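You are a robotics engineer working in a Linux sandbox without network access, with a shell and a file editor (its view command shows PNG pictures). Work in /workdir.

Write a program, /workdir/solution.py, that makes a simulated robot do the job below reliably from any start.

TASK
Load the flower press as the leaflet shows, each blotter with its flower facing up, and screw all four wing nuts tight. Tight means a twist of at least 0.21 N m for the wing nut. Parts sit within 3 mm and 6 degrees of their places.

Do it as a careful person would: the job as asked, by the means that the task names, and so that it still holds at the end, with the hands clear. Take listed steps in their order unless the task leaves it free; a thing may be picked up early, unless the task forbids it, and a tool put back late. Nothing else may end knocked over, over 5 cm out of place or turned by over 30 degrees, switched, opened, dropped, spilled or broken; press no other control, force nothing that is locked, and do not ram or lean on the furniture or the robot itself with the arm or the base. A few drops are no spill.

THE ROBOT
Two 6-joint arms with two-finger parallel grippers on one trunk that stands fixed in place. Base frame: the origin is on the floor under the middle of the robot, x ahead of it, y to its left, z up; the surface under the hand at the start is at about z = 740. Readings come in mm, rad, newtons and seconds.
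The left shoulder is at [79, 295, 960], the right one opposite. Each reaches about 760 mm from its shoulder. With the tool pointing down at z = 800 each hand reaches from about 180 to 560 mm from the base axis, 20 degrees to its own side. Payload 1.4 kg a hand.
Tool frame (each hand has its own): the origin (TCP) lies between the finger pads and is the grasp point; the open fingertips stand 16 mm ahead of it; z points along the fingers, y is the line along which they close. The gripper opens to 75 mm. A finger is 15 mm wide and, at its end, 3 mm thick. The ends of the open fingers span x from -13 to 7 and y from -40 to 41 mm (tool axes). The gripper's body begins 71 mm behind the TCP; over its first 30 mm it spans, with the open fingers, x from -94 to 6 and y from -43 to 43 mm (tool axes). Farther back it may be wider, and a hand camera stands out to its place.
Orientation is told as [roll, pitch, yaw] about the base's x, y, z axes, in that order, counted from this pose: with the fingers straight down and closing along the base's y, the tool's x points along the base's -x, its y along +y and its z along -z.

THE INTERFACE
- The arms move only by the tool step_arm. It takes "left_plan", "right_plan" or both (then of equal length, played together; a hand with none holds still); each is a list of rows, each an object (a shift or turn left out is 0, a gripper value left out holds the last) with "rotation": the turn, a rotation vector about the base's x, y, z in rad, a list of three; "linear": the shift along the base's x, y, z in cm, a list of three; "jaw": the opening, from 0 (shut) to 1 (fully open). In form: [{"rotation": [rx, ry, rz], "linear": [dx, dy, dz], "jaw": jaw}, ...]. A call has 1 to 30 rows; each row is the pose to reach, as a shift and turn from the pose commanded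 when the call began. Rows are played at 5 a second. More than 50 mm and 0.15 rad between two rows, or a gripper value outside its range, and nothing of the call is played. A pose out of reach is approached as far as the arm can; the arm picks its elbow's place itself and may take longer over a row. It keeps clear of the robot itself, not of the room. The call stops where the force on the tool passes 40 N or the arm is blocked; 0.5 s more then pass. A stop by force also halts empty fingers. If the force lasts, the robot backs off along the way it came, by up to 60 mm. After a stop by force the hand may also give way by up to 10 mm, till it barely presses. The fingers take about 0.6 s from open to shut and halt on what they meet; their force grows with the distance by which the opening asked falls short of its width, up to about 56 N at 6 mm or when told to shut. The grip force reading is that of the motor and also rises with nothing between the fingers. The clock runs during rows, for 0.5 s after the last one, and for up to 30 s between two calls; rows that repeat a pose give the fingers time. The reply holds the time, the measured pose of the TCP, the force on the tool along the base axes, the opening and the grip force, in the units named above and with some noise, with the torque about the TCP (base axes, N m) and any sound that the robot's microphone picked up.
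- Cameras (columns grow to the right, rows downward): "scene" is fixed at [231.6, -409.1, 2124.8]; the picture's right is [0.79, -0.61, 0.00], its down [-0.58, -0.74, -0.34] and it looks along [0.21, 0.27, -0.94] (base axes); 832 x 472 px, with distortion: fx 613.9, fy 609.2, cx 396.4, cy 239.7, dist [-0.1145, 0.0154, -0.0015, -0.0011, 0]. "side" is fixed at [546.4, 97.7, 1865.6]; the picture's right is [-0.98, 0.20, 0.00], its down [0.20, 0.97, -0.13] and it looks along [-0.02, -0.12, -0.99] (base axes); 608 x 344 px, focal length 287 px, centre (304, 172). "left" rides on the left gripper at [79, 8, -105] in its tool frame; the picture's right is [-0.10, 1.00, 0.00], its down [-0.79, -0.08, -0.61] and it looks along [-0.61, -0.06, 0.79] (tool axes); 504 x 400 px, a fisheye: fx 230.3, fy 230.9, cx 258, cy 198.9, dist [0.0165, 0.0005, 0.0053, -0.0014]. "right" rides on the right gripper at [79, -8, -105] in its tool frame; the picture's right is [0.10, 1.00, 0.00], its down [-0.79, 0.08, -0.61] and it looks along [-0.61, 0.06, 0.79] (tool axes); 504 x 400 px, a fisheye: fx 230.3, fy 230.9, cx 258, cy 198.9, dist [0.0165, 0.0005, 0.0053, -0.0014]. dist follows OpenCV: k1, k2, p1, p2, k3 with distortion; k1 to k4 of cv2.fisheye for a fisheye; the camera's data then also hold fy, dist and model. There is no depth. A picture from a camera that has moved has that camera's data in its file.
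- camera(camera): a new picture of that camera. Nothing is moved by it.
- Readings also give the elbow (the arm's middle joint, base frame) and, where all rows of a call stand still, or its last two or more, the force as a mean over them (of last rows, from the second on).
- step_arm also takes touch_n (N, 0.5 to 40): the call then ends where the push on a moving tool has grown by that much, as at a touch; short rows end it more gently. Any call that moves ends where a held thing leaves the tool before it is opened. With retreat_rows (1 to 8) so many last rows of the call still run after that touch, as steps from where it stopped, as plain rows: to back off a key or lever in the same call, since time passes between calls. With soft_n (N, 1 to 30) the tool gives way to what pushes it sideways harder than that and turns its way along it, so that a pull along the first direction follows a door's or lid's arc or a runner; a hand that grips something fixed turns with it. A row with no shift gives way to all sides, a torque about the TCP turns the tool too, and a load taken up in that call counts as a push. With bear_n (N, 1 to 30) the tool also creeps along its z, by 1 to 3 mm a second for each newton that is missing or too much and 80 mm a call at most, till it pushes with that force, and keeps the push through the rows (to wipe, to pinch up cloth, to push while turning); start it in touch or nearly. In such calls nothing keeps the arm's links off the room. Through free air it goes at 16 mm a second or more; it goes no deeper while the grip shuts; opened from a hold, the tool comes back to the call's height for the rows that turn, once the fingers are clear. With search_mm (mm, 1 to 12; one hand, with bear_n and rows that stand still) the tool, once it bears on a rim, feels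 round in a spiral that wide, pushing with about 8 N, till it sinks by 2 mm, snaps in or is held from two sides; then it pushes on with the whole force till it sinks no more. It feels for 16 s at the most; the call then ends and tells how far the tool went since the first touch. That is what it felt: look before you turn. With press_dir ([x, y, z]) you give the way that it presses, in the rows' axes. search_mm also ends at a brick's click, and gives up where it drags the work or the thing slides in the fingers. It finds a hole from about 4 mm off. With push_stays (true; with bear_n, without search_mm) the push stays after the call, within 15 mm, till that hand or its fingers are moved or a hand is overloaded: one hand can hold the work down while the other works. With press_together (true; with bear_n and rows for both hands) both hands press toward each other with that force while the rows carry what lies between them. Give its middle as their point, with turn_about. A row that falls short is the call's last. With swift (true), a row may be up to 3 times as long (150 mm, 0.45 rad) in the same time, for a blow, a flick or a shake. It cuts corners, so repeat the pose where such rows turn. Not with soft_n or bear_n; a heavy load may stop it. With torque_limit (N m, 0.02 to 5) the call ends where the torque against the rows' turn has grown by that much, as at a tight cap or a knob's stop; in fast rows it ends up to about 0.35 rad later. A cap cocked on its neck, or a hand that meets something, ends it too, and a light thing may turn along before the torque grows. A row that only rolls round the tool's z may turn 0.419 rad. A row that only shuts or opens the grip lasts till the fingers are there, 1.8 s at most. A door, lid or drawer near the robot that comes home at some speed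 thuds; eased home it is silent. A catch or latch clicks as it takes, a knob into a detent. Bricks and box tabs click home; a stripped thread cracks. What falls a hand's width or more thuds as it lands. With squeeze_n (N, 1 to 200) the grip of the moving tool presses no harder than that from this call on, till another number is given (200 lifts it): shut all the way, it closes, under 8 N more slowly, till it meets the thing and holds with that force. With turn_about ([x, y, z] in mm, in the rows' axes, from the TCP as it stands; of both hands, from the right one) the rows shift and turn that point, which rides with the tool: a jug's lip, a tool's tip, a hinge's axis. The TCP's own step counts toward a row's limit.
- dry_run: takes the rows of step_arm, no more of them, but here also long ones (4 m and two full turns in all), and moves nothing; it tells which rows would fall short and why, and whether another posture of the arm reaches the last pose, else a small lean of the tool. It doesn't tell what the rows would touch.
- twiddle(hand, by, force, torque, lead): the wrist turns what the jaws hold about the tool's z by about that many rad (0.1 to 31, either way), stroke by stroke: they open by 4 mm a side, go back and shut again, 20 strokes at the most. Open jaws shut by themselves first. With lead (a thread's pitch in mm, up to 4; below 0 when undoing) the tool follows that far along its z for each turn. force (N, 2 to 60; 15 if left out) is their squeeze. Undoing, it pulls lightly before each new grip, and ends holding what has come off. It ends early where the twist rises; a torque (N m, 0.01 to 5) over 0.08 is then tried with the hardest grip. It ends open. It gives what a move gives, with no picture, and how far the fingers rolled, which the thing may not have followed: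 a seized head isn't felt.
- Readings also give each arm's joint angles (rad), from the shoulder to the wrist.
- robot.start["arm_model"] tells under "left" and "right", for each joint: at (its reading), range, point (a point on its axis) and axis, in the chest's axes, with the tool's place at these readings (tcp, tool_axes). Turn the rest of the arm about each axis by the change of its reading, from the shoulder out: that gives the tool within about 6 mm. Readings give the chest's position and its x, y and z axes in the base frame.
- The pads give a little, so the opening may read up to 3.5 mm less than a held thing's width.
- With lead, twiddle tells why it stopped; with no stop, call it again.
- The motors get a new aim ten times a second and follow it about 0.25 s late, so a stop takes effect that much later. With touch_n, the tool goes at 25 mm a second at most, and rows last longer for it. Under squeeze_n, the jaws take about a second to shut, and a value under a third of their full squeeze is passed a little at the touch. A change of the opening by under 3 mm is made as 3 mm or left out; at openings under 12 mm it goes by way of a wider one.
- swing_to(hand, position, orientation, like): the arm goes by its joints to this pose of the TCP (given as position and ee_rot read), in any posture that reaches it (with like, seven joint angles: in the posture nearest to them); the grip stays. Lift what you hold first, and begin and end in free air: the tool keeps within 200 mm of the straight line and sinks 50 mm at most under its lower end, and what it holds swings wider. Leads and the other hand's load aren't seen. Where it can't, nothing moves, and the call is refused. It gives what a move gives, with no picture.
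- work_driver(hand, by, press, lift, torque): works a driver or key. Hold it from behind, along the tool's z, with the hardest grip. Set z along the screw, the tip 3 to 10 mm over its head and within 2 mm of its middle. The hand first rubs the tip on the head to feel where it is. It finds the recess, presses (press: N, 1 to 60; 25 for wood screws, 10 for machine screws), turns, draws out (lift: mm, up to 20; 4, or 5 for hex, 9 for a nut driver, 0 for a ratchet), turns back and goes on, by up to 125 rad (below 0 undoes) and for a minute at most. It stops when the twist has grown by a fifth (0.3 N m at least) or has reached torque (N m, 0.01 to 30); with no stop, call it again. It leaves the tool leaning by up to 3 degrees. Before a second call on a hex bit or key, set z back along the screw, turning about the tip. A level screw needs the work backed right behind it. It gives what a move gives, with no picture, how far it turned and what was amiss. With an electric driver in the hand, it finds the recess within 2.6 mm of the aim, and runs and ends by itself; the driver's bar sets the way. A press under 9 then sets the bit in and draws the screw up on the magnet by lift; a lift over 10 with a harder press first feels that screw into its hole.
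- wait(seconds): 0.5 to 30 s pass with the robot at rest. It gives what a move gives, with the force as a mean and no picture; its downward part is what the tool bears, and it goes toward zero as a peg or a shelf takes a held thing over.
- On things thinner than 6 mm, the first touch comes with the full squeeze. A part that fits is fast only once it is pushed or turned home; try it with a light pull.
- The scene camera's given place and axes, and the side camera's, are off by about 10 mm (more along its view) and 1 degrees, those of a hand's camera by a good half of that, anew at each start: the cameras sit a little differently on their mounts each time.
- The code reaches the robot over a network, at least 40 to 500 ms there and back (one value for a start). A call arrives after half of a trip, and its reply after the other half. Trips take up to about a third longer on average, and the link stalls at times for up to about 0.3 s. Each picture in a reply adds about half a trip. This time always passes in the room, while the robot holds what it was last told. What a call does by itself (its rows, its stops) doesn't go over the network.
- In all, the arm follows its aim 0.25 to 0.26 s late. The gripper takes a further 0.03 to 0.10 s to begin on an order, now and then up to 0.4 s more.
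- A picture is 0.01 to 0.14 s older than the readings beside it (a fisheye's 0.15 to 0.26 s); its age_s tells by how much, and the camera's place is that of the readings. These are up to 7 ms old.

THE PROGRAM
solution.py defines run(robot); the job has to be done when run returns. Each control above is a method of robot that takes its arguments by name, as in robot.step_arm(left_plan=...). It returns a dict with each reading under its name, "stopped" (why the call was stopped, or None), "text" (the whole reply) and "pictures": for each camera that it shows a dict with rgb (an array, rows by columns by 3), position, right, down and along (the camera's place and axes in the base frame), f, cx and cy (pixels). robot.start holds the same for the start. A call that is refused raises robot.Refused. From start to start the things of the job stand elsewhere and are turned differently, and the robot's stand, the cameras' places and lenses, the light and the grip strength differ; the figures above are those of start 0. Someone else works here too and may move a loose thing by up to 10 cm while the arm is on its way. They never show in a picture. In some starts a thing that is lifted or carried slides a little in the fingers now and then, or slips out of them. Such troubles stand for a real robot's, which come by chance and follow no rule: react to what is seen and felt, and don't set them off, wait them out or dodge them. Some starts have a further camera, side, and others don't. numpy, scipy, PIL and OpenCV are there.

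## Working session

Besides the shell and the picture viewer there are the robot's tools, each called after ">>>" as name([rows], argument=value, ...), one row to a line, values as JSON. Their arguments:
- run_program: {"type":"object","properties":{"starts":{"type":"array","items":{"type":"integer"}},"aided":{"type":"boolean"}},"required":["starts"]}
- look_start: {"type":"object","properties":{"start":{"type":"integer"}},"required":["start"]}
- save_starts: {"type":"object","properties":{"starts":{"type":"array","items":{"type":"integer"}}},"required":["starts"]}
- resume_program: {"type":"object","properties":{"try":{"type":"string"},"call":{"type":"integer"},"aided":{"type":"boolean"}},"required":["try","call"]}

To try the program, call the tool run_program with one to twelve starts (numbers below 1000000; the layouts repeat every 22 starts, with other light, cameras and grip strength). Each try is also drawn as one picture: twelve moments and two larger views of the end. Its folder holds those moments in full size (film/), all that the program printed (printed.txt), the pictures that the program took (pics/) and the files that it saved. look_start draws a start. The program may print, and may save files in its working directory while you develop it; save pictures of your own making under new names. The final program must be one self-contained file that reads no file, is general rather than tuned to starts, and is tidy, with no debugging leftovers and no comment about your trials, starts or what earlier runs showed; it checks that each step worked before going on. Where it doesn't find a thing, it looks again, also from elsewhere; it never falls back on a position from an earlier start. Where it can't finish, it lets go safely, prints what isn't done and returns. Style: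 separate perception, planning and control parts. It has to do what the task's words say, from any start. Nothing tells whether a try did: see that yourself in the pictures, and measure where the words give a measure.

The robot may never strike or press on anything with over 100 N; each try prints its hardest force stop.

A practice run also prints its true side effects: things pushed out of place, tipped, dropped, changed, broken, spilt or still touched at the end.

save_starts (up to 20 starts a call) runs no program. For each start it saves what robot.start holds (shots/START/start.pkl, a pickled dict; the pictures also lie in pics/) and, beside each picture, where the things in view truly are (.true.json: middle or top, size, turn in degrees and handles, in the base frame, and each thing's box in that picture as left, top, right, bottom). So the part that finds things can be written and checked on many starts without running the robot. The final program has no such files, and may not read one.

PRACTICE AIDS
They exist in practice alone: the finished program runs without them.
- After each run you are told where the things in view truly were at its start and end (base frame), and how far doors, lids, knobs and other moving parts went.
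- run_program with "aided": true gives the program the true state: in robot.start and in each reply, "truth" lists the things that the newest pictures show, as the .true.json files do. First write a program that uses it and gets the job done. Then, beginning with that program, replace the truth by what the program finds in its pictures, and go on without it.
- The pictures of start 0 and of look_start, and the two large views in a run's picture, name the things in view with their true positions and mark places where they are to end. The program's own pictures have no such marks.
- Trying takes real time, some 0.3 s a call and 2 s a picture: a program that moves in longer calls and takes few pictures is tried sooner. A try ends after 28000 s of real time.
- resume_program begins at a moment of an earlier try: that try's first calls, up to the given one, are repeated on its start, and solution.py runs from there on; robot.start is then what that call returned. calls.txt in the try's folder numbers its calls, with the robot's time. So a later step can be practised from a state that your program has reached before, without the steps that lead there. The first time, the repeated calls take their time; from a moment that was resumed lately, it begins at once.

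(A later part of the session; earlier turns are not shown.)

```bash
cd /workdir; cat src/p3b*.py
```

```text
# ======================================================================================
# Perception: finding the things whose place isn't known
# ======================================================================================

class Finder:
    """Brings views into the scene: follows the known things, drops those that are gone and finds missing ones.

    Each of its searches gives candidates for one kind of thing, as a pose and its deviations, the best first.
    """

    CELL = 2.5
    LEAST_SEEN, LEAST_SUPPORT = 10.0, 0.28

    def __init__(self, scene):
        self.scene = scene
        self.linked, self.found_by, self.inspected = False, {}, {}

    @staticmethod
    def _good_support(body):
        return {"tray": 0.5, "base": 0.42, "nut": 0.45, "felt": 0.55}.get(body.kind, 0.65)

    def borne_out(self, body):
        """Whether the last view showed the body where it is thought to be."""
        return body.found and body.seen > self.LEAST_SEEN and body.support > self.LEAST_SUPPORT

    def observe(self, view, arm, seek=()):
        """Takes in a view, and seeks the missing things of these kinds in it."""
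        scene = self.scene
        for body in scene.loose():
            scene.loosen(body, spread(0.3, 0, 0, 0.003) if body is scene.base else spread(0.1, 0, 0, 0.0005))
        bodies = [body for body in scene.known() if self.linked or self.found_by[body] is arm]
        self._follow(view, arm, bodies)
        for body in bodies:
            if body.carrier in (None, arm) and body.seen > self.LEAST_SEEN and np.linalg.norm(body.position - view.eye) < 300:
                if body.support < self._good_support(body):
                    self._reconsider(view, arm, body)
                body.misses = body.misses + 1 if body.support < 0.22 else 0
                if body.misses >= 2 and body.carrier is None:
                    scene.lose(body)
        for kind in dict.fromkeys(INVENTORY):
            if kind in seek and scene.missing(kind):
                self._discover(view, arm, kind)

    def _follow(self, view, arm, bodies):
        """Fits the known things to the view; if they fit badly as a whole, the arm may be further off than thought."""
        scene, memento = self.scene, self.scene.memento()
        support = scene.absorb(view, arm, bodies)
        if support < 0.5:
            scene.go_back(memento)
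            scene.unsettle(arm, 2.8)
            if scene.absorb(view, arm, bodies, support + 0.1) < support + 0.1:
                scene.go_back(memento)
                scene.absorb(view, arm, bodies)

    def link(self, view, arm):
        """Ties the two arms' estimates together, by an observed view of the base that the other arm has found."""
        scene, memento = self.scene, self.scene.memento()
        for pose, deviations in self._search_base(view, arm):
            scene.impose_sighting(scene.base, arm, pose, deviations)
            self.linked = self._fit(view, arm, scene.base, self._good_support(scene.base))
        if not self.linked:
            scene.go_back(memento)

    def _fit(self, view, arm, body, least_support):
        return self.scene.absorb(view, arm, self.scene.riding_on(body), least_support) >= least_support and self.borne_out(body)

    def _reconsider(self, view, arm, body):
        """Tries other poses for a body that fits badly, and keeps one if it fits much better."""
        scene, memento, seen, support = self.scene, self.scene.memento(), body.seen, body.support
        options, fits = [(body.pose, body.freedom)], [(support + 0.12, support, seen, memento)]
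        if body.carrier is None and body.kind not in BRASS:
            body.found = False
            options += [option for option in self._search(view, arm, body.kind)
                        if np.linalg.norm(option[0][:3, 3] - body.position) < (130 if support < 0.22 else 40)][:1]
            body.found = True
        elif body.carrier and body.kind == "nut":
            pinch = apply(body.pose, UP * WING_TIP_Z)
            options += [(swung(body.pose, pinch, arm.pose[:3, 1] * angle), body.freedom / 2) for angle in (-0.8, -0.4, 0.4, 0.8)]
        for pose, deviations in options:
            if body.carrier:
                scene.reset(body, pose, deviations, arm)
            else:
                scene.sight(body, arm, pose, deviations)
            if self._fit(view, arm, body, self._good_support(body) - 0.1):
                fits.append((body.support, body.support, body.seen, scene.memento()))
            scene.go_back(memento)
        _, body.support, body.seen, best = max(fits, key=lambda fit: fit[0])
        scene.go_back(best)
        view.pose = arm.pose @ arm.mount

    def _discover(self, view, arm, kind):
        new = list(zip(self.scene.missing(kind), self._search(view, arm, kind)))
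        for body, (pose, deviations) in new:
            self.scene.sight(body, arm, pose, deviations)
            self.found_by[body] = arm
        for body, _ in new:
            if not self._fit(view, arm, body, self._good_support(body) - 0.15):
                self.scene.lose(body)

    def _search(self, view, arm, kind):
        if kind == "tray":
            return self._search_tray(view, arm)
        if not self.scene.known("tray"):
            return []
        if kind == "base":
            return self._search_base(view, arm)
        return self._search_brass(view, arm, kind) if kind in BRASS else self._search_plates(view, arm, kind)

    def _in_bounds(self, position):
        """Whether a loose thing can be there; behind the trays stands the leaflet with its pictures of them."""
        trays = self.scene.known("tray")
        if len(trays) < 2:
            return all(np.abs(apply(inverse(trays[0].pose), position)[:2]) < [TRAY_X, TRAY_Y])
        xs, ys, _ = np.array([tray.position for tray in trays]).T
        return position[0] < xs.max() + TRAY_X + 60 and ys.min() - TRAY_Y - 110 < position[1] < ys.max() + TRAY_Y + 110

    def _unexplained(self, view, arm, kinds):
        """An image that is 1 where the picture shows neither the hand nor a known thing of these kinds."""
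        image = view.past_hand(arm).copy()
        for body in self.scene.known(*kinds):
            for part in body.parts:
                outline = view.project(apply(body.pose, part))
                if np.ptp(outline, axis=0).max() < view.size[0]:
                    fill_outline(image, outline, 0)
        return cv2.erode(image, np.ones((5, 5)))

    def _placements(self, view, marks, yaws, least):
        """Poses on the table, best first, at which weighted marks cover high values of their images.

        Each mark is an image, points at one height in the thing's frame, and their weights.
        """
        xs, ys = view.eye[0] + np.arange(-120, 400, self.CELL), view.eye[1] + np.arange(-380, 380, self.CELL)
        scores = np.zeros((len(yaws), len(xs), len(ys)), np.float32)
        for image, points, weights in marks:
            flat = view.sample(view.project(grid(xs, ys, TABLE_Z + points[0, 2])), image.astype(np.float32))
            half = int(np.linalg.norm(points[:, :2], axis=1).max() / self.CELL) + 1
            for score, yaw in zip(scores, yaws):
                kernel = np.zeros((2 * half + 1,) * 2, np.float32)
                cells = np.round((points @ turn(UP * yaw).T)[:, :2] / self.CELL).astype(int) + half
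                np.add.at(kernel, tuple(cells.T), weights)
                score += cv2.filter2D(flat, -1, kernel, borderType=cv2.BORDER_CONSTANT)
        best = scores.max(0)
        while best.max() > least:
            i, j = np.unravel_index(best.argmax(), best.shape)
            yield level_pose(xs[i], ys[j], TABLE_Z, yaws[scores[:, i, j].argmax()])
            best[max(i - 24, 0):i + 25, max(j - 16, 0):j + 17] = 0

    @staticmethod
    def _border_mark(image, edges, inward=4.0, outward=5.0):
        """A mark that rewards the image just inside the edges and penalises it just outside."""
        points = np.vstack([edges.points - inward * edges.outward, edges.points + outward * edges.outward])
        return image, points, np.repeat([1.0, -1.0], len(edges.points)) / len(edges.points)

    def _search_tray(self, view, arm):
        """Seeks a tray by its lining; the end with the small parts faces the robot's middle."""
        image = view.mask_of("lining") * self._unexplained(view, arm, ["tray"])
        mark = self._border_mark(image, Edges.rectangle(TRAY_X, TRAY_Y, TRAY_HEIGHT, "lining"), 6.0, 8.0)
        return [(pose @ level_pose(0, 0, 0, np.pi * (pose[1, 3] < 0)), spread(15, 0, 0, 0.06))
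                for pose in itertools.islice(self._placements(view, [mark], np.arange(-0.3, 0.31, 0.025), 0.33), 1)]

    def _search_plates(self, view, arm, kind):
        """Seeks plates at the height of the trays, and once the press is in use at its heights too."""
        image = (view.mask_of(kind) - 0.5) * self._unexplained(view, arm, [kind])
        for level in (TRAY_REST, 30.0, 50.0, STUD_TOP)[:4 if self.scene.base.found else 1]:
            edges = Edges.rectangle(PLATE_LENGTH / 2, PLATE_WIDTH / 2, level + THICKNESS[kind], kind)
            marks = [self._border_mark(image, edges), self._border_mark(image * 0.5, edges, 11.0, 9.0)]
            found = []
            for pose in self._placements(view, marks, np.arange(-1.56, 1.57, 0.06), 0.85) if (image > 0).sum() > 400 else ():
                if self._in_bounds(pose[:3, 3]):
                    pose, deviations = self._plate_at_rest(view, kind, raised(pose, level + underside(kind)))
                    if abs(pose[2, 3] - TABLE_Z - level - underside(kind)) < 16:
                        found.append((pose, deviations))
            if found:
                return found
        return []

    def _plate_at_rest(self, view, kind, pose):
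        """A plate's pose, moved along the line of sight onto what bears it, and its deviations."""
        seated = view.on_level(pose[:3, 3], TABLE_Z + TRAY_REST + underside(kind))
        for tray in self.scene.known("tray"):
            x, y, _ = apply(inverse(tray.pose), seated)
            if abs(x) < 12 and np.abs(y - PLATE_SEATS_Y).min() < 9 and abs(wrap(yaw_of(pose) - yaw_of(tray.pose), np.pi)) < 0.15:
                return make_pose(seated, pose[:3, :3]), spread(3, 0.1, 0.001, 0.05)
        under = grid(np.arange(4, PLATE_LENGTH - 3, 2), np.arange(4, PLATE_WIDTH - 3, 2), 0) - [PLATE_LENGTH / 2, PLATE_WIDTH / 2, 0]
        heights = self.scene.relief().height(apply(pose, under))
        position = view.on_level(pose[:3, 3], (heights.max() + np.percentile(heights, 90)) / 2 + underside(kind))
        deviations = spread(4, 0.2, 0.002, 0.05) if np.ptp(heights) < 1 else np.array([4, 4, 4, 0.2, 0.12, 0.05])
        return make_pose(position, pose[:3, :3]), deviations

    def _search_base(self, view, arm):
        """Seeks the base by its outline, and by its studs or the top plates on it."""
        base, free = self.scene.base, self._unexplained(view, arm, ["tray"])
        logs = cv2.GaussianBlur(np.log(view.rgb + 12), (0, 0), 1.0)
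        edginess = np.clip(np.linalg.norm(np.dstack(np.gradient(logs, axis=(0, 1))), axis=2) / 0.05, 0, 1)
        marks = [self._border_mark(edginess * free, base.edges[0], 0.0, -9.0)]
        plates = sorted((body for body in self.scene.riding_on(base) if body.kind in PLATES), key=lambda body: body.local[2, 3])
        tops = {body.local[1, 3] > 0: body for body in plates}.values()
        for top in tops:
            edges = Edges(apply(top.local, top.edges[0].points), top.edges[0].outward @ top.local[:3, :3].T, top.kind)
            marks.append(self._border_mark(view.mask_of(top.kind) * free / len(tops), edges))
        blueness = cv2.morphologyEx(logs[..., 2] - logs[..., 0], cv2.MORPH_TOPHAT, np.ones((17, 17)))
        steel = cv2.dilate(np.clip((blueness - 0.08) / 0.12, 0, 1), np.ones((3, 3)))
        for z in () if plates else np.linspace(BASE_HEIGHT + 6, STUD_TOP - 4, 4):
            studs = np.array([stud_tip(*stud) for stud in STUDS]) + UP * (z - STUD_TOP)
            marks.append((steel * free, np.vstack([studs, studs + [0, 12, 0], studs - [0, 12, 0]]), np.repeat([2, -1, -1], 4) / 32))
        placements = self._placements(view, marks, yaw_of(base.pose) + np.arange(-0.6, 0.61, 0.03), 0.75)
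        return [(pose, spread(4, 0, 0, 0.04)) for pose in placements if self._in_bounds(pose[:3, 3])][:1]

    def _search_brass(self, view, arm, kind):
        evidence = self.brass_evidence(view, arm)
        blobs = cv2.morphologyEx((evidence > 0.3).astype(np.uint8), cv2.MORPH_CLOSE, np.ones((3, 3)))
        _, _, statistics, centres = cv2.connectedComponentsWithStats(blobs)
        relief, found = self.scene.relief(), []
        for area, centre in zip(statistics[1:, cv2.CC_STAT_AREA], centres[1:]):
            line = view.eye + view.rays(centre) * np.arange(40.0, 330.0)[:, None]
            for spot in line[line[:, 2] < relief.height(line) + 6][:1]:
                if 50 < area * (np.linalg.norm(spot - view.eye) / view.focal[0]) ** 2 < 1200 and self._in_bounds(spot):
                    found.append(self.identify([(view, evidence)], spot))
        found = sorted((result for result in found if result[1] == kind and result[0] > 0.3), key=lambda result: -result[0])
        return [result[2:] for index, result in enumerate(found)
                if all(np.linalg.norm(result[2][:3, 3] - better[2][:3, 3]) > 12 for better in found[:index])]

    def brass_evidence(self, view, arm):
        """An image that is 1 on brass, below 0 on other things, and 0 on the hand, known brass and the yellow flower."""
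        view.blockers = self.scene.blockers()
        return ((1.6 * view.likeness(view.rgb, "brass") - 0.6) * self._unexplained(view, arm, BRASS + ("yellow",))).astype(np.float32)

    def identify(self, sightings, spot, thorough=False):
        """What brass thing lies near the spot and how, from views with their evidence: score, kind, pose, deviations."""
        cell = 0.8
        across = np.arange(-40, 41) * cell
        ground = float(np.percentile(self.scene.relief().height(spot + grid(across[33:48], across[33:48], 0)), 30))
        plane = grid(spot[0] + across, spot[1] + across, ground + 6)
        patches = []
        for view, evidence in sightings:
            patch = view.sample(view.project(plane), evidence)
            in_sight = view.unhidden(plane.reshape(-1, 3)).reshape(patch.shape)
            patches.append(np.where(in_sight | (patch > 0), patch, 0.3 * patch))

        def overlap(kind, pose, slack):
            """The brass that the thing's outline explains at its best shift, that per area, and the shifted pose."""
            sums, area = 0, 0
            for (view, _), patch in zip(sightings, patches):
                stencil = np.zeros(patch.shape, np.float32)
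                for part in BRASS_PARTS[kind]:
                    fill_outline(stencil, (view.on_level(apply(pose, part), ground + 6) - plane[0, 0])[:, 1::-1] / cell, 1.0)
                matches = cv2.matchTemplate(cv2.copyMakeBorder(patch, *[slack] * 4, cv2.BORDER_CONSTANT), stencil, cv2.TM_CCORR)
                sums, area = sums + 0.3 * matches + 0.7 * cv2.dilate(matches, np.ones((5, 5))), area + stencil.sum()
            shift = (np.array(np.unravel_index(sums.argmax(), sums.shape)) - slack) * cell
            return sums.max(), sums.max() / max(area, 1), shifted(pose, np.r_[shift, 0])

        results = []
        for kind, pose, likelihood in self._brass_rests(spot, ground, thorough):
            on_peg = likelihood > 1
            explained, share, pose = overlap(kind, pose, 5 if on_peg else 14)
            deviations = spread(1.5, 0.1, 0.002, 0.15) if on_peg else spread(2, 1.0, 0.15, 0.15)
            deviations[5] *= kind == "nut"
            results.append((explained * likelihood, share, kind, pose, deviations))
        return max(results, key=lambda result: result[0])[1:]

    def adopt(self, sightings, arm, spot, body):
        """Enters the missing body as what these views, the last of them the arm's present one, show at the spot."""
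        spot = self.identify(sightings, spot)[2][:3, 3]
        share, kind, pose, deviations = self.identify(sightings, spot, thorough=True)
        if share < 0.25 or kind != body.kind:
            return False
        self.scene.sight(body, arm, pose, deviations * 0.6)
        self.scene.absorb(sightings[-1][0], arm, [body], self.LEAST_SUPPORT)
        self.inspected[body] = body.position
        return True

    def is_settled(self, body):
        """Whether a loose brass thing sits on a peg, or has been inspected where it lies."""
        pegs = [apply(tray.pose, [x, SMALL_PARTS_Y, TRAY_REST]) for tray in self.scene.known("tray") for x in PEGS_X[body.kind]]
        places = (pegs if lean_of(body.pose) < 0.05 else []) + [self.inspected.get(body, np.zeros(3))]
        return np.linalg.norm(places - body.position, axis=1).min() < 4

    def find_wings(self, view, arm, nut):
        """Finds anew how a nut on its stud is turned; False if it isn't to be seen there."""
        scene, pose, fits = self.scene, nut.pose, []
        for yaw in np.arange(8) * np.pi / 8:
            memento = scene.memento()
            scene.reset(nut, pose @ level_pose(0, 0, 0, yaw), spread(0.15, 1.5, 0.003, 0.15), scene.base)
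            scene.absorb(view, arm, [nut], 0.0)
            fits.append((nut.support, nut.seen, scene.memento()))
            scene.go_back(memento)
        nut.support, nut.seen, best = max(fits, key=lambda fit: fit[0])
        if self.borne_out(nut):
            scene.go_back(best)
        view.pose = arm.pose @ arm.mount
        return self.borne_out(nut)

    def _brass_rests(self, spot, ground, propped_too):
        """The ways in which a washer or a nut can rest near the spot: kind, pose and likelihood, which is over 1 on a peg."""
        yaws = np.arange(24) * np.pi / 12
        tilts = [("nut", lean, 0.0, 1.0) for lean in NUT_REST_LEANS] + [("washer", 0.0, 0.0, 1.0)]
        if propped_too:
            tilts += [("nut", lean, roll, 0.93) for lean in (0.5, 1.0, 1.3, 1.57, 1.85, 2.13, 2.6) for roll in (-0.7, -0.35, 0, 0.35, 0.7)]
            tilts += [("washer", lean, 0.0, 0.93) for lean in (0.3, 0.6)]
        for (kind, lean, roll, likelihood), yaw in itertools.product(tilts, yaws):
            rotation = turn(UP * yaw) @ turn([0, lean, 0]) @ turn(UP * roll)
            yield kind, make_pose([*spot[:2], ground - (np.vstack(BRASS_PARTS[kind]) @ rotation[2]).min()], rotation), likelihood
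        for tray, kind in itertools.product(self.scene.known("tray"), BRASS):
            for peg in apply(tray.pose, [[x, SMALL_PARTS_Y, TRAY_REST + (kind == "washer")] for x in PEGS_X[kind]]):
                if np.linalg.norm(peg - spot) < 15:
                    yield from ((kind, level_pose(*peg, yaw), 1.1) for yaw in yaws[:12 if kind == "nut" else 1])
```

```bash
cd /workdir; cat src/p4*.py
```

```text
# ======================================================================================
# Planning: where parts belong, how to take them, where to put them, and the ways there
# ======================================================================================

TRAVEL_Z = 865.0
WORK_X = 335.0
LEAST_ROOM = 0.03
PITCHES = np.arange(-0.54, 0.67, 0.06)
TIPPING_LEAN, LEVEL_LEAN = 0.62, 1.5
SQUEEZE = {"felt": 7.0, "washer": 15.0, "nut": 15.0}
FIRM_SQUEEZE = {"washer": 25.0, "nut": 45.0}


def leaflet_steps():
    """The parts in the leaflet's order, each with its seat in the base's frame."""
    steps, top = [], BASE_HEIGHT
    for layer in LAYERS:
        steps += [(kind, level_pose(0, stack * STUD_Y, top + underside(kind), 0)) for kind, stack in zip(layer, (1, -1))]
        top += THICKNESS[layer[0]]
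    for kind in BRASS:
        steps += [(kind, level_pose(*stud_tip(*stud)[:2], top + underside(kind), 0)) for stud in STUDS]
        top += THICKNESS["washer"]
    return steps


def heading_of(pose):
    """The yaw at which a tool closes along the pose's y axis."""
    return np.arctan2(-pose[0, 1], pose[1, 1])


def lies_over(body):
    return body.kind == "nut" and lean_of(body.pose) > 0.5


def unrest(pose):
    """How badly a part comes to rest if it is let go in this pose.

    Below 1 it comes to stand. A nut that can't be brought that far is best laid level on its hub, from where it can.
    """
    lean = lean_of(pose)
    return lean if lean < TIPPING_LEAN else 1 + abs(lean - LEVEL_LEAN) + abs(pose[2, 1]) / 2


def route(arm, goal):
    """Poses that take the tool to the goal: directly if it is near, else up, across by the joints and down."""
    twist = twist_between(arm.pose, goal)
    if np.linalg.norm(twist[:2]) < 20 and np.linalg.norm(twist[3:]) < 0.25:
        return [goal]

    def aloft(pose):
        return raised(pose, max(0.0, TRAVEL_Z - pose[2, 3]))

    first, last = (arm.angles_for(aloft(pose))[0] for pose in (arm.pose, goal))
    shares = np.linspace(0, 1, int(np.abs(last - first).max() / 0.12) + 2)
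    return [aloft(arm.true_pose(first + (last - first) * share)) for share in shares] + [goal]


def viewpoint(arm, point, distance, swing=0.0):
    """The most upright pose in reach that aims the tool at the point, turned aside by the swing; None if there is none."""
    bearing = np.arctan2(*(point - arm.points[0])[1::-1])
    for pitch in PITCHES[PITCHES > -0.01]:
        pose = tool_pose(point, 0.6 * bearing + swing, pitch) @ make_pose(-UP * distance)
        if arm.room(pose) > LEAST_ROOM:
            return pose
    return None


def finger_points(levels, openings):
    """Points, in the tool frame, that outline the fingers at these levels and openings."""
    return np.array([[x, side * (opening / 2 + depth), level]
                     for level, back, thickness in zip(levels, *finger_at(np.array(levels)))
                     for x in np.linspace(back, FINGER_FRONT, 5) for depth in (0, thickness)
                     for side in (-1, 1) for opening in openings])


@functools.lru_cache(maxsize=None)
def hand_points(opening, width):
    """Points on the fingertips as they close, on the fingers behind them, and on the gripper's body and camera."""
    bulk = [grid(np.linspace(-94, 6, 6), np.linspace(-43, 43, 5), -71), grid([50, 75, 100], [-30, 0, 30], -100)]
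    return (finger_points([FINGER_REACH, 13.0, 8.0, 2.0], np.linspace(opening, width, 3)),
            finger_points(np.arange(-4.0, -60.0, -6.0), [opening]), np.vstack([part.reshape(-1, 3) for part in bulk]))


def fingertip_height(pose):
    return apply(pose, [[x, 0, FINGER_REACH] for x in (FINGER_BACK[0], FINGER_FRONT)])[:, 2].min()


def headroom(relief, pose, opening, width, within=2):
    """How far the hand at the pose is above all that stands within so many mm of its fingertips, or near the rest."""
    parts = [apply(pose, points) for points in hand_points(round(opening), round(width))]
    return min((part[:, 2] - relief.height(part, near)).min() - margin
               for part, near, margin in zip(parts, (within, within + 1, 10), (0, 1, 6)))


class Grasp:
    """A pinch on a body, told relative to it so that it follows the estimate.

    The pads close along the body's y turned by the heading. They meet it at pad_x in the tool frame, so
    deep from the fingertips; a plate is taken so far along from its middle. Pads that close across a
    lying nut's wings pass between them and take the upper half of its hub.
    """

    def __init__(self, arm, body, heading, pitch, along=0.0, pad_x=0.0, slack=0.0, depth=0.0):
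        self.arm, self.body, self.heading, self.pitch = arm, body, heading, pitch
        self.along, self.pad_x, self.slack, self.depth = along, pad_x, slack, depth
        self.by_hub, self.grounded = lies_over(body) and abs(np.sin(heading)) > 0.7, False
        self.follow()

    def follow(self):
        """Takes in the body's present pose, and gives the tool's."""
        if self.body.kind in PLATES:
            self.line = self.body.pose @ level_pose(self.along, 0, 0, self.heading)
            self.contacts = apply(self.line, [[0, side * PLATE_WIDTH / 2, 0] for side in (-1, 1)])
        else:
            rotation = turn(UP * (heading_of(self.body.pose) + self.heading))
            points = apply(self.body.pose, self.body.parts[0] if self.by_hub else self.body.points)
            points = points[points[:, 2] > points[:, 2].max() - 5.5] if self.by_hub else points
            reaches = [side * points @ rotation[:, 1] for side in (-1, 1)]
            self.contacts = np.array([points[reach > reach.max() - 0.6].mean(0) for reach in reaches])
            self.line = make_pose(self.contacts.mean(0), rotation)
        self.width = (self.contacts[1] - self.contacts[0]) @ self.line[:3, 1]
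        return self.pose

    @property
    def opening(self):
        return self.width + self.slack

    @property
    def pose(self):
        return self.line @ tool_pose(np.zeros(3), 0, self.pitch) @ make_pose([-self.pad_x, 0, self.depth - FINGER_REACH])

    def hold(self):
        """How far both contacts lie within the pads."""
        x, _, z = apply(inverse(self.pose), self.contacts).T
        return min((FINGER_REACH - z).min(), 1.5 * (FINGER_FRONT - x).min(), 1.5 * (x - finger_at(z)[0]).min())

    def go_deep(self, relief, within):
        """Takes the greatest useful depth that the things below allow, and gives the share of it that holds.

        A grasp is grounded if the fingertips come down on what the body lies on, which makes their height sure.
        """
        wanted = 5.0 if self.by_hub else {"washer": 5.0, "nut": 7.5}.get(self.body.kind) or underside(self.body.kind) + 3.5
        self.depth = wanted
        for _ in range(4):
            room = headroom(relief, self.pose, self.opening, self.width, within)
            if room > -0.1:
                lowest = apply(self.body.pose, self.body.points)[:, 2].min()
                self.grounded = self.depth < wanted and fingertip_height(self.pose) < lowest + 2.0
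                return min(max(self.hold(), 0.0) * (2.0 if self.grounded else 1.0) / min(wanted, 6.0), 1.0)
            self.depth += room / np.cos(self.pitch)
        return 0.0

    def unrest_left(self):
        """How badly the body comes to rest at best, if the hand pitches before it lets go."""
        local = inverse(self.pose) @ self.body.pose
        return min(unrest(tool_pose(np.zeros(3), 0, pitch) @ local) for pitch in PITCHES)

    def suits(self, opening):
        """Whether the fingers' opening shows that they have the body between them, and nothing else."""
        if lies_over(self.body):
            return 6.0 < opening < (18.0 if self.by_hub else self.width + 3)
        return self.width * (0.65 if self.body.kind == "felt" else 0.8) < opening < self.width + 4


def grasps_of(scene, body, failed=()):
    """The grasps on the body that are in reach and clear of the other things, the best first.

    Failed are tool poses that didn't work; grasps like them come later.
    """
    relief, scored = scene.relief(body), []
    lying = lies_over(body)
    headings = np.arange(24) * np.pi / 12 if lying or body.kind == "washer" else (0.0, np.pi)
    alongs = (0.0, -14.0, 14.0, -28.0, 28.0, -42.0, 42.0) if body.kind in PLATES else (0.0,)
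    pitches = PITCHES[::2] if len(headings) > 2 else PITCHES
    for arm, heading, pitch, along in itertools.product(scene.arms.values(), headings, pitches, alongs):
        grasp = Grasp(arm, body, heading, pitch, along, depth=4.0)
        skew = np.linalg.norm(np.diff(apply(inverse(grasp.line), grasp.contacts)[:, 0])) / grasp.width
        if grasp.by_hub:
            skew = 1.5 * abs(grasp.line[:3, 0] @ body.pose[:3, 2])
        room = arm.room(grasp.pose)
        if room < LEAST_ROOM or skew > 0.6 or arm.room(raised(grasp.pose, 40)) < 0:
            continue
        merit = 2 * min(room, 0.12) - 0.006 * abs(along) - 0.6 * skew - 0.05 * abs(heading_of(grasp.pose))
        merit -= 0.45 * min(grasp.unrest_left(), 1.3) + 0.1 * abs(pitch) if lying else 0.5 * abs(pitch)
        merit -= 0.3 * sum(np.linalg.norm(twist_between(pose, grasp.pose) / spread(25, 25, 0.4, 0.5)) < 1 for pose in failed)
        for pad_x, slack in itertools.product((0.0, 3.5 * np.sign(pitch)) if lying else (0.0,), (13.0, 7.0)):
            grasp = Grasp(arm, body, heading, pitch, along, pad_x, slack)
            roomy, tight = grasp.go_deep(relief, 4), grasp.go_deep(relief, 2)
            if tight > 0.15:
                scored.append((merit + 0.6 * roomy + 0.6 * tight + 0.03 * slack + 1e-4 * body.position[1] * arm.side, grasp))
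    return [grasp for _, grasp in sorted(scored, key=lambda pair: -pair[0])]


def lying_on(scene, body):
    """The loose plates that rest on the body."""
    points = apply(body.pose, grid(*(np.arange(low + 2, high - 1, 2) for low, high in body.boxes[0].T[:2]), 0))
    return [other for other in scene.loose(*PLATES) if other is not body and other.position[2] > body.position[2] + 1
            and (Relief([other]).height(points) > body.position[2]).mean() > 0.03]


def plan_loading(scene, body, seat, failed):
    """A grasp with which one hand brings the body to the seat, and the seat turned to suit it; None if there is none."""
    if lies_over(body) or lying_on(scene, body):
        return None
    base = scene.base.pose
    if body.kind in PLATES:
        yaws = [np.pi * round(wrap(yaw_of(body.pose) - yaw_of(base)) / np.pi)]
    else:
        yaws = np.arange(24) * np.pi / 12
    seats = [seat @ level_pose(0, 0, 0, yaw) for yaw in yaws]
    for grasp in grasps_of(scene, body, failed)[:150]:
        tools = [base @ turned @ inverse(body.pose) @ grasp.pose for turned in seats]
        rooms = np.array([grasp.arm.room(tool, raised(tool, 60)) for tool in tools])
        if rooms.max() > LEAST_ROOM:
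            ease = np.minimum(rooms, 0.2) - 0.03 * np.abs([heading_of(tool) for tool in tools]) - (rooms <= LEAST_ROOM)
            return grasp, seats[ease.argmax()]
    return None


def plan_putting_down(scene, arm, body, near, reserved):
    """A tool pose that sets the held body on bare table, as upright as can be and close to a point; None if there is none.

    Reserved are poses of the base that have to stay free.
    """
    relief = Relief([other for other in scene.inventory if other is not body], [(pose, scene.base) for pose in reserved])
    table_edge = max(tray.position[0] for tray in scene.known("tray")) - 300
    spots = grid(np.arange(230, 460, 15.0), np.arange(-420, 421, 15.0), TABLE_Z).reshape(-1, 3)
    spots = spots[np.argsort(np.linalg.norm(spots[:, :2] - near, axis=1))]
    tools = [tool_pose(np.zeros(3), yaw, pitch) for yaw in np.arange(-9, 10) * np.pi / 12 for pitch in PITCHES]

    def awkwardness(tool):
        pose = tool @ body.local
        return unrest(pose) + (0.3 * abs(yaw_of(pose)) if body.kind in PLATES else 0.04 * abs(wrap(heading_of(tool), np.pi)))

    for tool in sorted(tools, key=awkwardness)[:120]:
        lowest = min(apply(tool @ body.local, body.points)[:, 2].min(), fingertip_height(tool))
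        tool = shifted(tool, np.r_[-(tool @ body.local)[:2, 3], 0.1 - lowest])
        footprint = apply(tool @ body.local, body.edges[0].points)
        places = spots[:, None] + footprint
        free = (relief.gap(places).min(1) > (22 if body.kind in PLATES else 45)) & (places[..., 0].min(1) > table_edge)
        for spot in spots[free][:60:4]:
            pose = shifted(tool, spot)
            if arm.room(pose, raised(pose, 50)) > LEAST_ROOM and headroom(relief, pose, arm.opening + 14, arm.opening) > 0:
                return pose
    return None


def base_outline(pose):
    return apply(pose, Edges.rectangle(BASE_LENGTH / 2, BASE_WIDTH / 2, 0, "wood").points)


def base_route(scene):
    """Poses along which the base slides out from between the trays to where the hands reach its studs from above."""
    trays, poses = Relief(scene.known("tray")), [scene.base.pose]

    def cost(pose):
        return 0.05 * abs(pose[1, 3]) + 25 * abs(yaw_of(pose)) - min(trays.gap(base_outline(pose)).min(), 16)

    for _ in range(60):
        (x, y), yaw = poses[-1][:2, 3], yaw_of(poses[-1])
        options = [level_pose(x + np.clip(WORK_X - x, -12, 12), y + shift, TABLE_Z, yaw + swing)
                   for shift in (0, -3, 3, -8, 8) for swing in (0, -0.02, 0.02)]
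        best = min(options, key=cost)
        if np.allclose(best, poses[-1]):
            break
        poses.append(best)
    return poses


def in_the_way(scene, poses):
    """The loose parts that the base would meet along these poses."""
    swept = Relief([], [(pose, scene.base) for pose in poses])
    return [body for body in scene.loose(*PLATES, *BRASS) if swept.gap(apply(body.pose, body.points)).min() < 4]


def plan_base_grip(scene, poses):
    """An arm, its tool's pose in the base's frame, and the openings to enter and to hold with; None if there is none.

    The fingers spread between the two near studs, or between the boards once these are on.
    """
    parts = scene.riding_on(scene.base)
    top = max([BASE_HEIGHT] + [body.local[2, 3] + underside(body.kind) for body in parts if body.kind in PLATES])
    if sum(body.kind == "board" for body in parts) == 2:
        point, inward, openings = [-20.0, 0, top], [3.0, 0, -7.0], (20.0, 38.0)
    else:
        point, inward, openings = [-HOLE_X, 0, STUD_TOP], [7.0, 0, min(6.0, STUD_TOP - top - 22)], (50.0, FULL_OPENING)
    arms = sorted(scene.arms.values(), key=lambda arm: abs(arm.points[0, 1] - scene.base.position[1]))
    for pitch, arm in itertools.product(PITCHES[PITCHES > -0.01], arms):
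        local = tool_pose(point, 0, pitch) @ make_pose(inward)
        if arm.room(raised(poses[0] @ local, 50), *(pose @ local for pose in poses[::3] + poses[-1:])) > LEAST_ROOM:
            return arm, local, openings
    return None


def turning_range(arm, point):
    """The lowest and the highest yaw between which the upright tool turns about the point."""
    yaws = np.arange(-3.1, 3.11, 0.05)
    runs, _ = ndimage.label([arm.room(tool_pose(point, yaw)) > 0.02 for yaw in yaws])
    longest = yaws[runs == np.bincount(runs, runs > 0).argmax()]
    return (longest[0], longest[-1]) if runs.any() else (0.0, 0.0)


def turning_arm(scene, stud):
    """The arm that turns a nut on this stud of the base best, and its range of yaws."""
    point = apply(scene.base.pose, stud_tip(*stud))
    ranges = [(arm, turning_range(arm, point)) for arm in scene.arms.values()]
    return max(ranges, key=lambda pair: min(np.ptp(pair[1]), 3.5) - 0.001 * abs(pair[0].points[0, 1] - point[1]))
```

```bash
cd /workdir; cat src/p5*.py src/p7*.py
```

```text
# ======================================================================================
# Control: one hand's moves, grips and looks
# ======================================================================================

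class Setback(Exception):
    """A step didn't work as planned."""


class Hand:
    """Drives one arm by the poses its tool is truly to have, and feeds the scene with its readings and pictures."""

    ROWS_PER_CALL = 30

    def __init__(self, robot, finder, name):
        self.robot, self.finder, self.scene, self.name = robot, finder, finder.scene, name
        self.arm = self.scene.arms[name]
        self.take_in(robot.start)
        self.commanded, self.lag, self.descents, self.view = self.reading, np.zeros(6), 0, None
        picture = robot.start["pictures"][name]
        camera = make_pose(picture["position"], np.array([picture["right"], picture["down"], picture["along"]]).T)
        self.arm.mount = squared_up(inverse(self.reading) @ camera)

    @property
    def pose(self):
        return self.arm.pose

    @property
    def held(self):
        return next((body for body in self.scene.known() if body.carrier is self.arm), None)

    def take_in(self, reply):
        rotation = Rotation.from_euler("xyz", reply[self.name + "_ee_rot"]).as_matrix() @ TOOL_DOWN
        self.reading = make_pose(reply[self.name + "_position"], rotation)
        self.twist_torque = reply[self.name + "_torque"][2]
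        self.arm.opening = reply[self.name + "_width"]
        self.scene.arm_moved(self.arm, self.arm.inverse(self.reading)[0])

    def play(self, commands, opening=None, **options):
        """Plays poses, given as the readings they are to bring; False if a torque limit ended them."""
        for first in range(0, len(commands), self.ROWS_PER_CALL):
            part = commands[first:first + self.ROWS_PER_CALL]
            twists = [twist_between(self.commanded, command) for command in part]
            rows = [{"linear": (twist[:3] / 10).tolist(), "rotation": twist[3:].tolist()} for twist in twists]
            if opening is not None:
                rows[0]["jaw"] = float(np.clip(opening / FULL_OPENING, 0, 1))
            reply = self.robot.step_arm(**{self.name + "_plan": rows}, **options)
            self.take_in(reply)
            self.commanded = part[-1]
            if reply["stopped"]:
                self._find_command()
                if "torque_limit" in options:
                    return False
                raise Setback(f"the {self.name} hand {reply['stopped'].split(';')[0]}")
        return True

    def _find_command(self):
        """After a stop the robot has a command of its own choosing, which shows where the arm comes to rest."""
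        self.take_in(self.robot.step_arm(**{self.name + "_plan": [{"linear": [0, 0, 0]}] * 3}))
        self.commanded = self.reading

    def reading_for(self, pose):
        return self.arm.forward(self.arm.angles_for(pose)[0])[0]

    def glide(self, ends, speeds, turn_rate=0.13, hold=3, **options):
        """Goes straight from command to command, at so many mm and rad a row, and holds still for the arm to come to rest."""
        commands = [self.commanded]
        for end, speed in zip(ends, np.broadcast_to(speeds, len(ends))):
            start = commands[-1]
            twist = twist_between(start, end)
            rows = int(np.ceil(max(np.linalg.norm(twist[:3]) / speed, np.linalg.norm(twist[3:]) / turn_rate, 1)))
            commands += [nudged(start, twist * (row + 1) / rows) for row in range(rows)]
        return self.play(commands[1:] + commands[-1:] * hold, **options)

    def move(self, *poses, speed=35.0, **options):
        return self.glide([self.reading_for(pose) for pose in poses], speed, **options)

    def travel(self, goal, **options):
        self.descents = 0
        self.move(*route(self.arm, goal), **options)
        if np.any(np.abs(twist_between(self.reading, self.commanded)) > spread(10, 12, 0.05, 0.05)):
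            self.commanded = self.reading
            self.move(goal)

    def shift(self, height, speed=12.0, **options):
        """Moves the command straight up or down."""
        self.glide([raised(self.commanded, height)], speed, **options)

    def descend(self, goal, speed=4.0, may_touch=False):
        """Comes down onto the pose from above, aiming off by the lag that the last descents left.

        The joints' friction makes the arm end the same way whenever it comes the same way.
        """
        command = nudged(self.reading_for(goal), self.lag)
        run_up = [raised(command, 12)] * 3 if self.pose[2, 3] < goal[2, 3] + 6 else []
        self.glide(run_up + [command], [15.0] * len(run_up) + [speed])
        change = twist_between(self.reading, self.commanded) - self.lag
        change[2] *= not may_touch
        self.descents += 1
        self.lag = np.clip(self.lag + max(1 / self.descents, 0.6) * change, -spread(8, 7, 0.04, 0.04), spread(8, 16, 0.04, 0.04))

    def settle(self, goal, tolerance, speed=4.0, touch=False):
        """Descends onto the pose, or presses lightly on what is there, until it is met; the distance that is left."""
        for _ in range(4):
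            self.descend(raised(goal, -3.0 * touch), speed, touch)
            miss = np.abs((self.pose[:3, 3] - goal[:3, 3]) * [1, 1, 0.4 if touch else 1]).max()
            if miss < tolerance:
                break
        return miss

    def stir(self, radius):
        """Leads the command round a widening level spiral and back, so that a pressed hole can find its stud."""
        shares = np.arange(1, 21) / 20
        circle = np.stack([np.cos(5 * np.pi * shares), np.sin(5 * np.pi * shares), 0 * shares], 1)
        self.play([shifted(self.commanded, radius * (0.4 + 0.6 * share) * way) for share, way in zip(shares, circle)]
                  + [self.commanded] * 2)

    def set_opening(self, opening, squeeze=200.0):
        self.play([self.commanded] * 2, opening, squeeze_n=squeeze)

    def picture(self):
        return self.robot.camera(camera=self.name)["pictures"][self.name]

    def look(self, seek=()):
        if self.held:
            self.scene.loosen(self.held, spread(0.1, 0.15, 0.003, 0.003))
        if self.held and self.held.kind == "felt":
            self.held.squash = np.clip((self.arm.opening + 0.4) / PLATE_WIDTH, 0.7, 1)
        self.view = self.scene.view_from(self.arm, self.picture())
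        self.finder.observe(self.view, self.arm, seek)

    def calibrate_camera(self):
        """Fits the camera's mount to pictures of the fingers; how well they bear it out."""
        shots = []
        for opening in (34.0, 46.0, 60.0, FULL_OPENING):
            self.set_opening(opening)
            shots.append((self.picture(), self.arm.opening))
        self.arm.mount, support = fit_mount(shots, self.arm.mount)
        return support


class Crew:
    """The two hands, of which one works while the other waits at its own side."""

    def __init__(self, robot, finder):
        self.hands = [Hand(robot, finder, name) for name in finder.scene.arms]

    def call(self, arm):
        for hand in self.hands:
            if hand.arm is not arm and (hand.pose[1, 3] * hand.arm.side < 290 or hand.pose[2, 3] < TRAVEL_Z - 15):
                self.park(hand)
        return next(hand for hand in self.hands if hand.arm is arm)

    @staticmethod
    def park(hand):
        hand.travel(tool_pose([310, 380 * hand.arm.side, 930]))


# ======================================================================================
# The job
# ======================================================================================

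class Job:
    """Goes through the leaflet's steps, and after a setback makes the hands free and tries the step again."""

    TRIES = 8

    def __init__(self, robot):
        self.scene = Scene(robot.start)
        self.finder = Finder(self.scene)
        self.crew = Crew(robot, self.finder)
        self.scout, self.handler, self.screwer = (skill(self.finder, self.crew) for skill in (Scout, Handler, Screwer))
        self.troubles = (Setback, robot.Refused)
        self.base_way, self.placed = [], {}
        steps = leaflet_steps()
        nuts = [index for index, (kind, _) in enumerate(steps) if kind == "nut"]
        self.steps = steps
        self.to_do = [("find the kit", self.scout.survey)]
        for index, (kind, seat) in enumerate(steps):
            self.to_do.append((f"put the {self._name(index)} on", functools.partial(self._load, index)))
            if kind == "nut":
                self.to_do.append((f"run the {self._name(index)} down", functools.partial(self._run_down, index)))
        for verb, index in itertools.product(("tighten", "retighten"), nuts):
            self.to_do.append((f"{verb} the {self._name(index)}", functools.partial(self._tighten, index)))
        self.to_do.append(("slide the press back", self._return_base))

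    def _name(self, index):
        kind, seat = self.steps[index]
        end = "" if kind in PLATES else "far " if seat[0, 3] > 0 else "near "
        return f"{end}{'left' if seat[1, 3] > 0 else 'right'} {kind}"

    def carry_out(self):
        while self.to_do:
            title, action = self.to_do[0]
            for _ in range(self.TRIES):
                try:
                    action()
                    break
                except self.troubles as trouble:
                    print(f"While trying to {title}: {trouble}.")
                    self.free_hands()
            else:
                return
            self.to_do.pop(0)

    def free_hands(self):
        """Sets down what a hand still holds, and lifts both clear with open fingers."""
        for hand in self.crew.hands:
            for remedy in (self._set_down, self._withdraw):
                try:
                    remedy(hand)
                except self.troubles as trouble:
                    print(f"While freeing the {hand.name} hand: {trouble}.")

    def _set_down(self, hand):
        if hand.held:
            hand.shift(max(TRAVEL_Z - hand.pose[2, 3], 0))
        if hand.held and hand.arm.opening > 3:
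            self.handler.put_down(hand, hand.pose[:2, 3], self.base_way)

    def _withdraw(self, hand):
        if hand.held:
            self.scene.lose(hand.held)
        if hand.pose[2, 3] < TRAVEL_Z - 15:
            hand.glide([hand.reading], 10.0)
            hand.set_opening(min(hand.arm.opening + 10, FULL_OPENING))
            hand.shift(TRAVEL_Z - hand.pose[2, 3])

    def _bring_base(self):
        """Makes sure that the base is known and stands where the hands can work on it."""
        scene = self.scene
        self.scout.find("tray", 2)
        self.scout.find("base")
        for _ in range(8):
            poses = base_route(scene)
            if abs(scene.base.position[0] - WORK_X) < 20 and abs(yaw_of(scene.base.pose)) < 0.3 and abs(poses[-1][1, 3] - poses[0][1, 3]) < 45:
                return
            self.base_way = self.base_way or poses
            obstacles = in_the_way(scene, poses)
            if obstacles:
                self._set_aside(obstacles[0], poses)
            else:
                self.handler.slide_base(poses)
        raise Setback("the base doesn't come within reach")

    def _set_aside(self, body, reserved=()):
        """Moves the body to bare table in front, as upright as can be; first its neighbour, if that hems it in."""
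        scene = self.scene
        if body.kind in BRASS and not self.finder.is_settled(body):
            self.scout.inspect(body)
        grasps = [] if lying_on(scene, body) else grasps_of(scene, body, self.handler.failed)
        if not grasps:
            others = lying_on(scene, body) or [other for other in scene.loose(*PLATES, *BRASS) if other is not body]
            gaps = [Relief([other]).gap(apply(body.pose, body.points)).min() for other in others]
            grasps = grasps_of(scene, others[int(np.argmin(gaps))]) if others and min(gaps) < 25 else []
        if not grasps:
            scene.lose(body)
            raise Setback(f"there is no way to take the {body.kind}")
        self.handler.pick(grasps[0])
        hand, body = self.crew.call(grasps[0].arm), grasps[0].body
        near = (300.0, 0.0) if body.kind in PLATES else (350.0, 0.5 * (body.position[1] + scene.base.position[1]))
        self.handler.put_down(hand, np.array(near), [*self.base_way, *reserved])
        if body.kind in BRASS:
            self.scout.inspect(body)
        else:
            hand.look(INVENTORY)

    def _load(self, index):
        scene, (kind, seat) = self.scene, self.steps[index]
        for _ in range(8):
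            self._bring_base()
            self.scout.find(kind)
            place = (scene.base.pose @ seat)[:3, 3]
            bodies = sorted(scene.loose(kind), key=lambda body: np.linalg.norm(body.position - place) + 150 * lies_over(body))
            if np.linalg.norm((bodies[0].position - place) * [1, 1, 0.4]) < 4 and lean_of(bodies[0].pose) < 0.1:
                scene.reset(bodies[0], make_pose(place, bodies[0].pose[:3, :3]), spread(0.5, 2, 0.005, 0.01), scene.base)
                self.placed[index] = bodies[0]
                return
            if kind in BRASS and not self.finder.is_settled(bodies[0]):
                self.scout.inspect(bodies[0])
                continue
            plan = next(filter(None, (plan_loading(scene, body, seat, self.handler.failed) for body in bodies[:4 if kind in PLATES else 1])), None)
            if plan is None:
                self._set_aside(bodies[0])
                continue
            grasp, turned_seat = plan
            self.handler.pick(grasp)
            self.handler.thread(self.crew.call(grasp.arm), turned_seat)
            self.placed[index] = grasp.body
            return
        raise Setback(f"the {kind} doesn't come to lie so that it can be put on")

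    def _run_down(self, index):
        self._bring_base()
        self.screwer.run_down(self.placed[index], self.steps[index][1])

    def _tighten(self, index):
        self._bring_base()
        self.screwer.tighten(self.placed[index])

    def _return_base(self):
        """Slides the press back the way it came, as far as that is free, and stops short of the leaflet."""
        self.scout.find("base")
        others = self.scene.relief(*self.scene.riding_on(self.scene.base))
        poses = list(itertools.takewhile(lambda pose: others.gap(base_outline(pose)).min() > 2, self.base_way[:1:-1]))
        if poses:
            nearest = int(np.argmin([np.linalg.norm(pose[:3, 3] - self.scene.base.position) for pose in poses]))
            self.handler.slide_base([self.scene.base.pose] + poses[nearest:])

    def finish(self):
        self.free_hands()
        for hand in self.crew.hands:
            try:
                self.crew.park(hand)
            except self.troubles as trouble:
                print(f"While parking the {hand.name} hand: {trouble}.")
        if self.to_do:
            print("Not done: " + "; ".join(title for title, _ in self.to_do) + ".")
        else:
            print("The press is loaded and all four wing nuts are tight.")


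def run(robot):
    job = Job(robot)
    try:
        job.carry_out()
    finally:
        job.finish()
```

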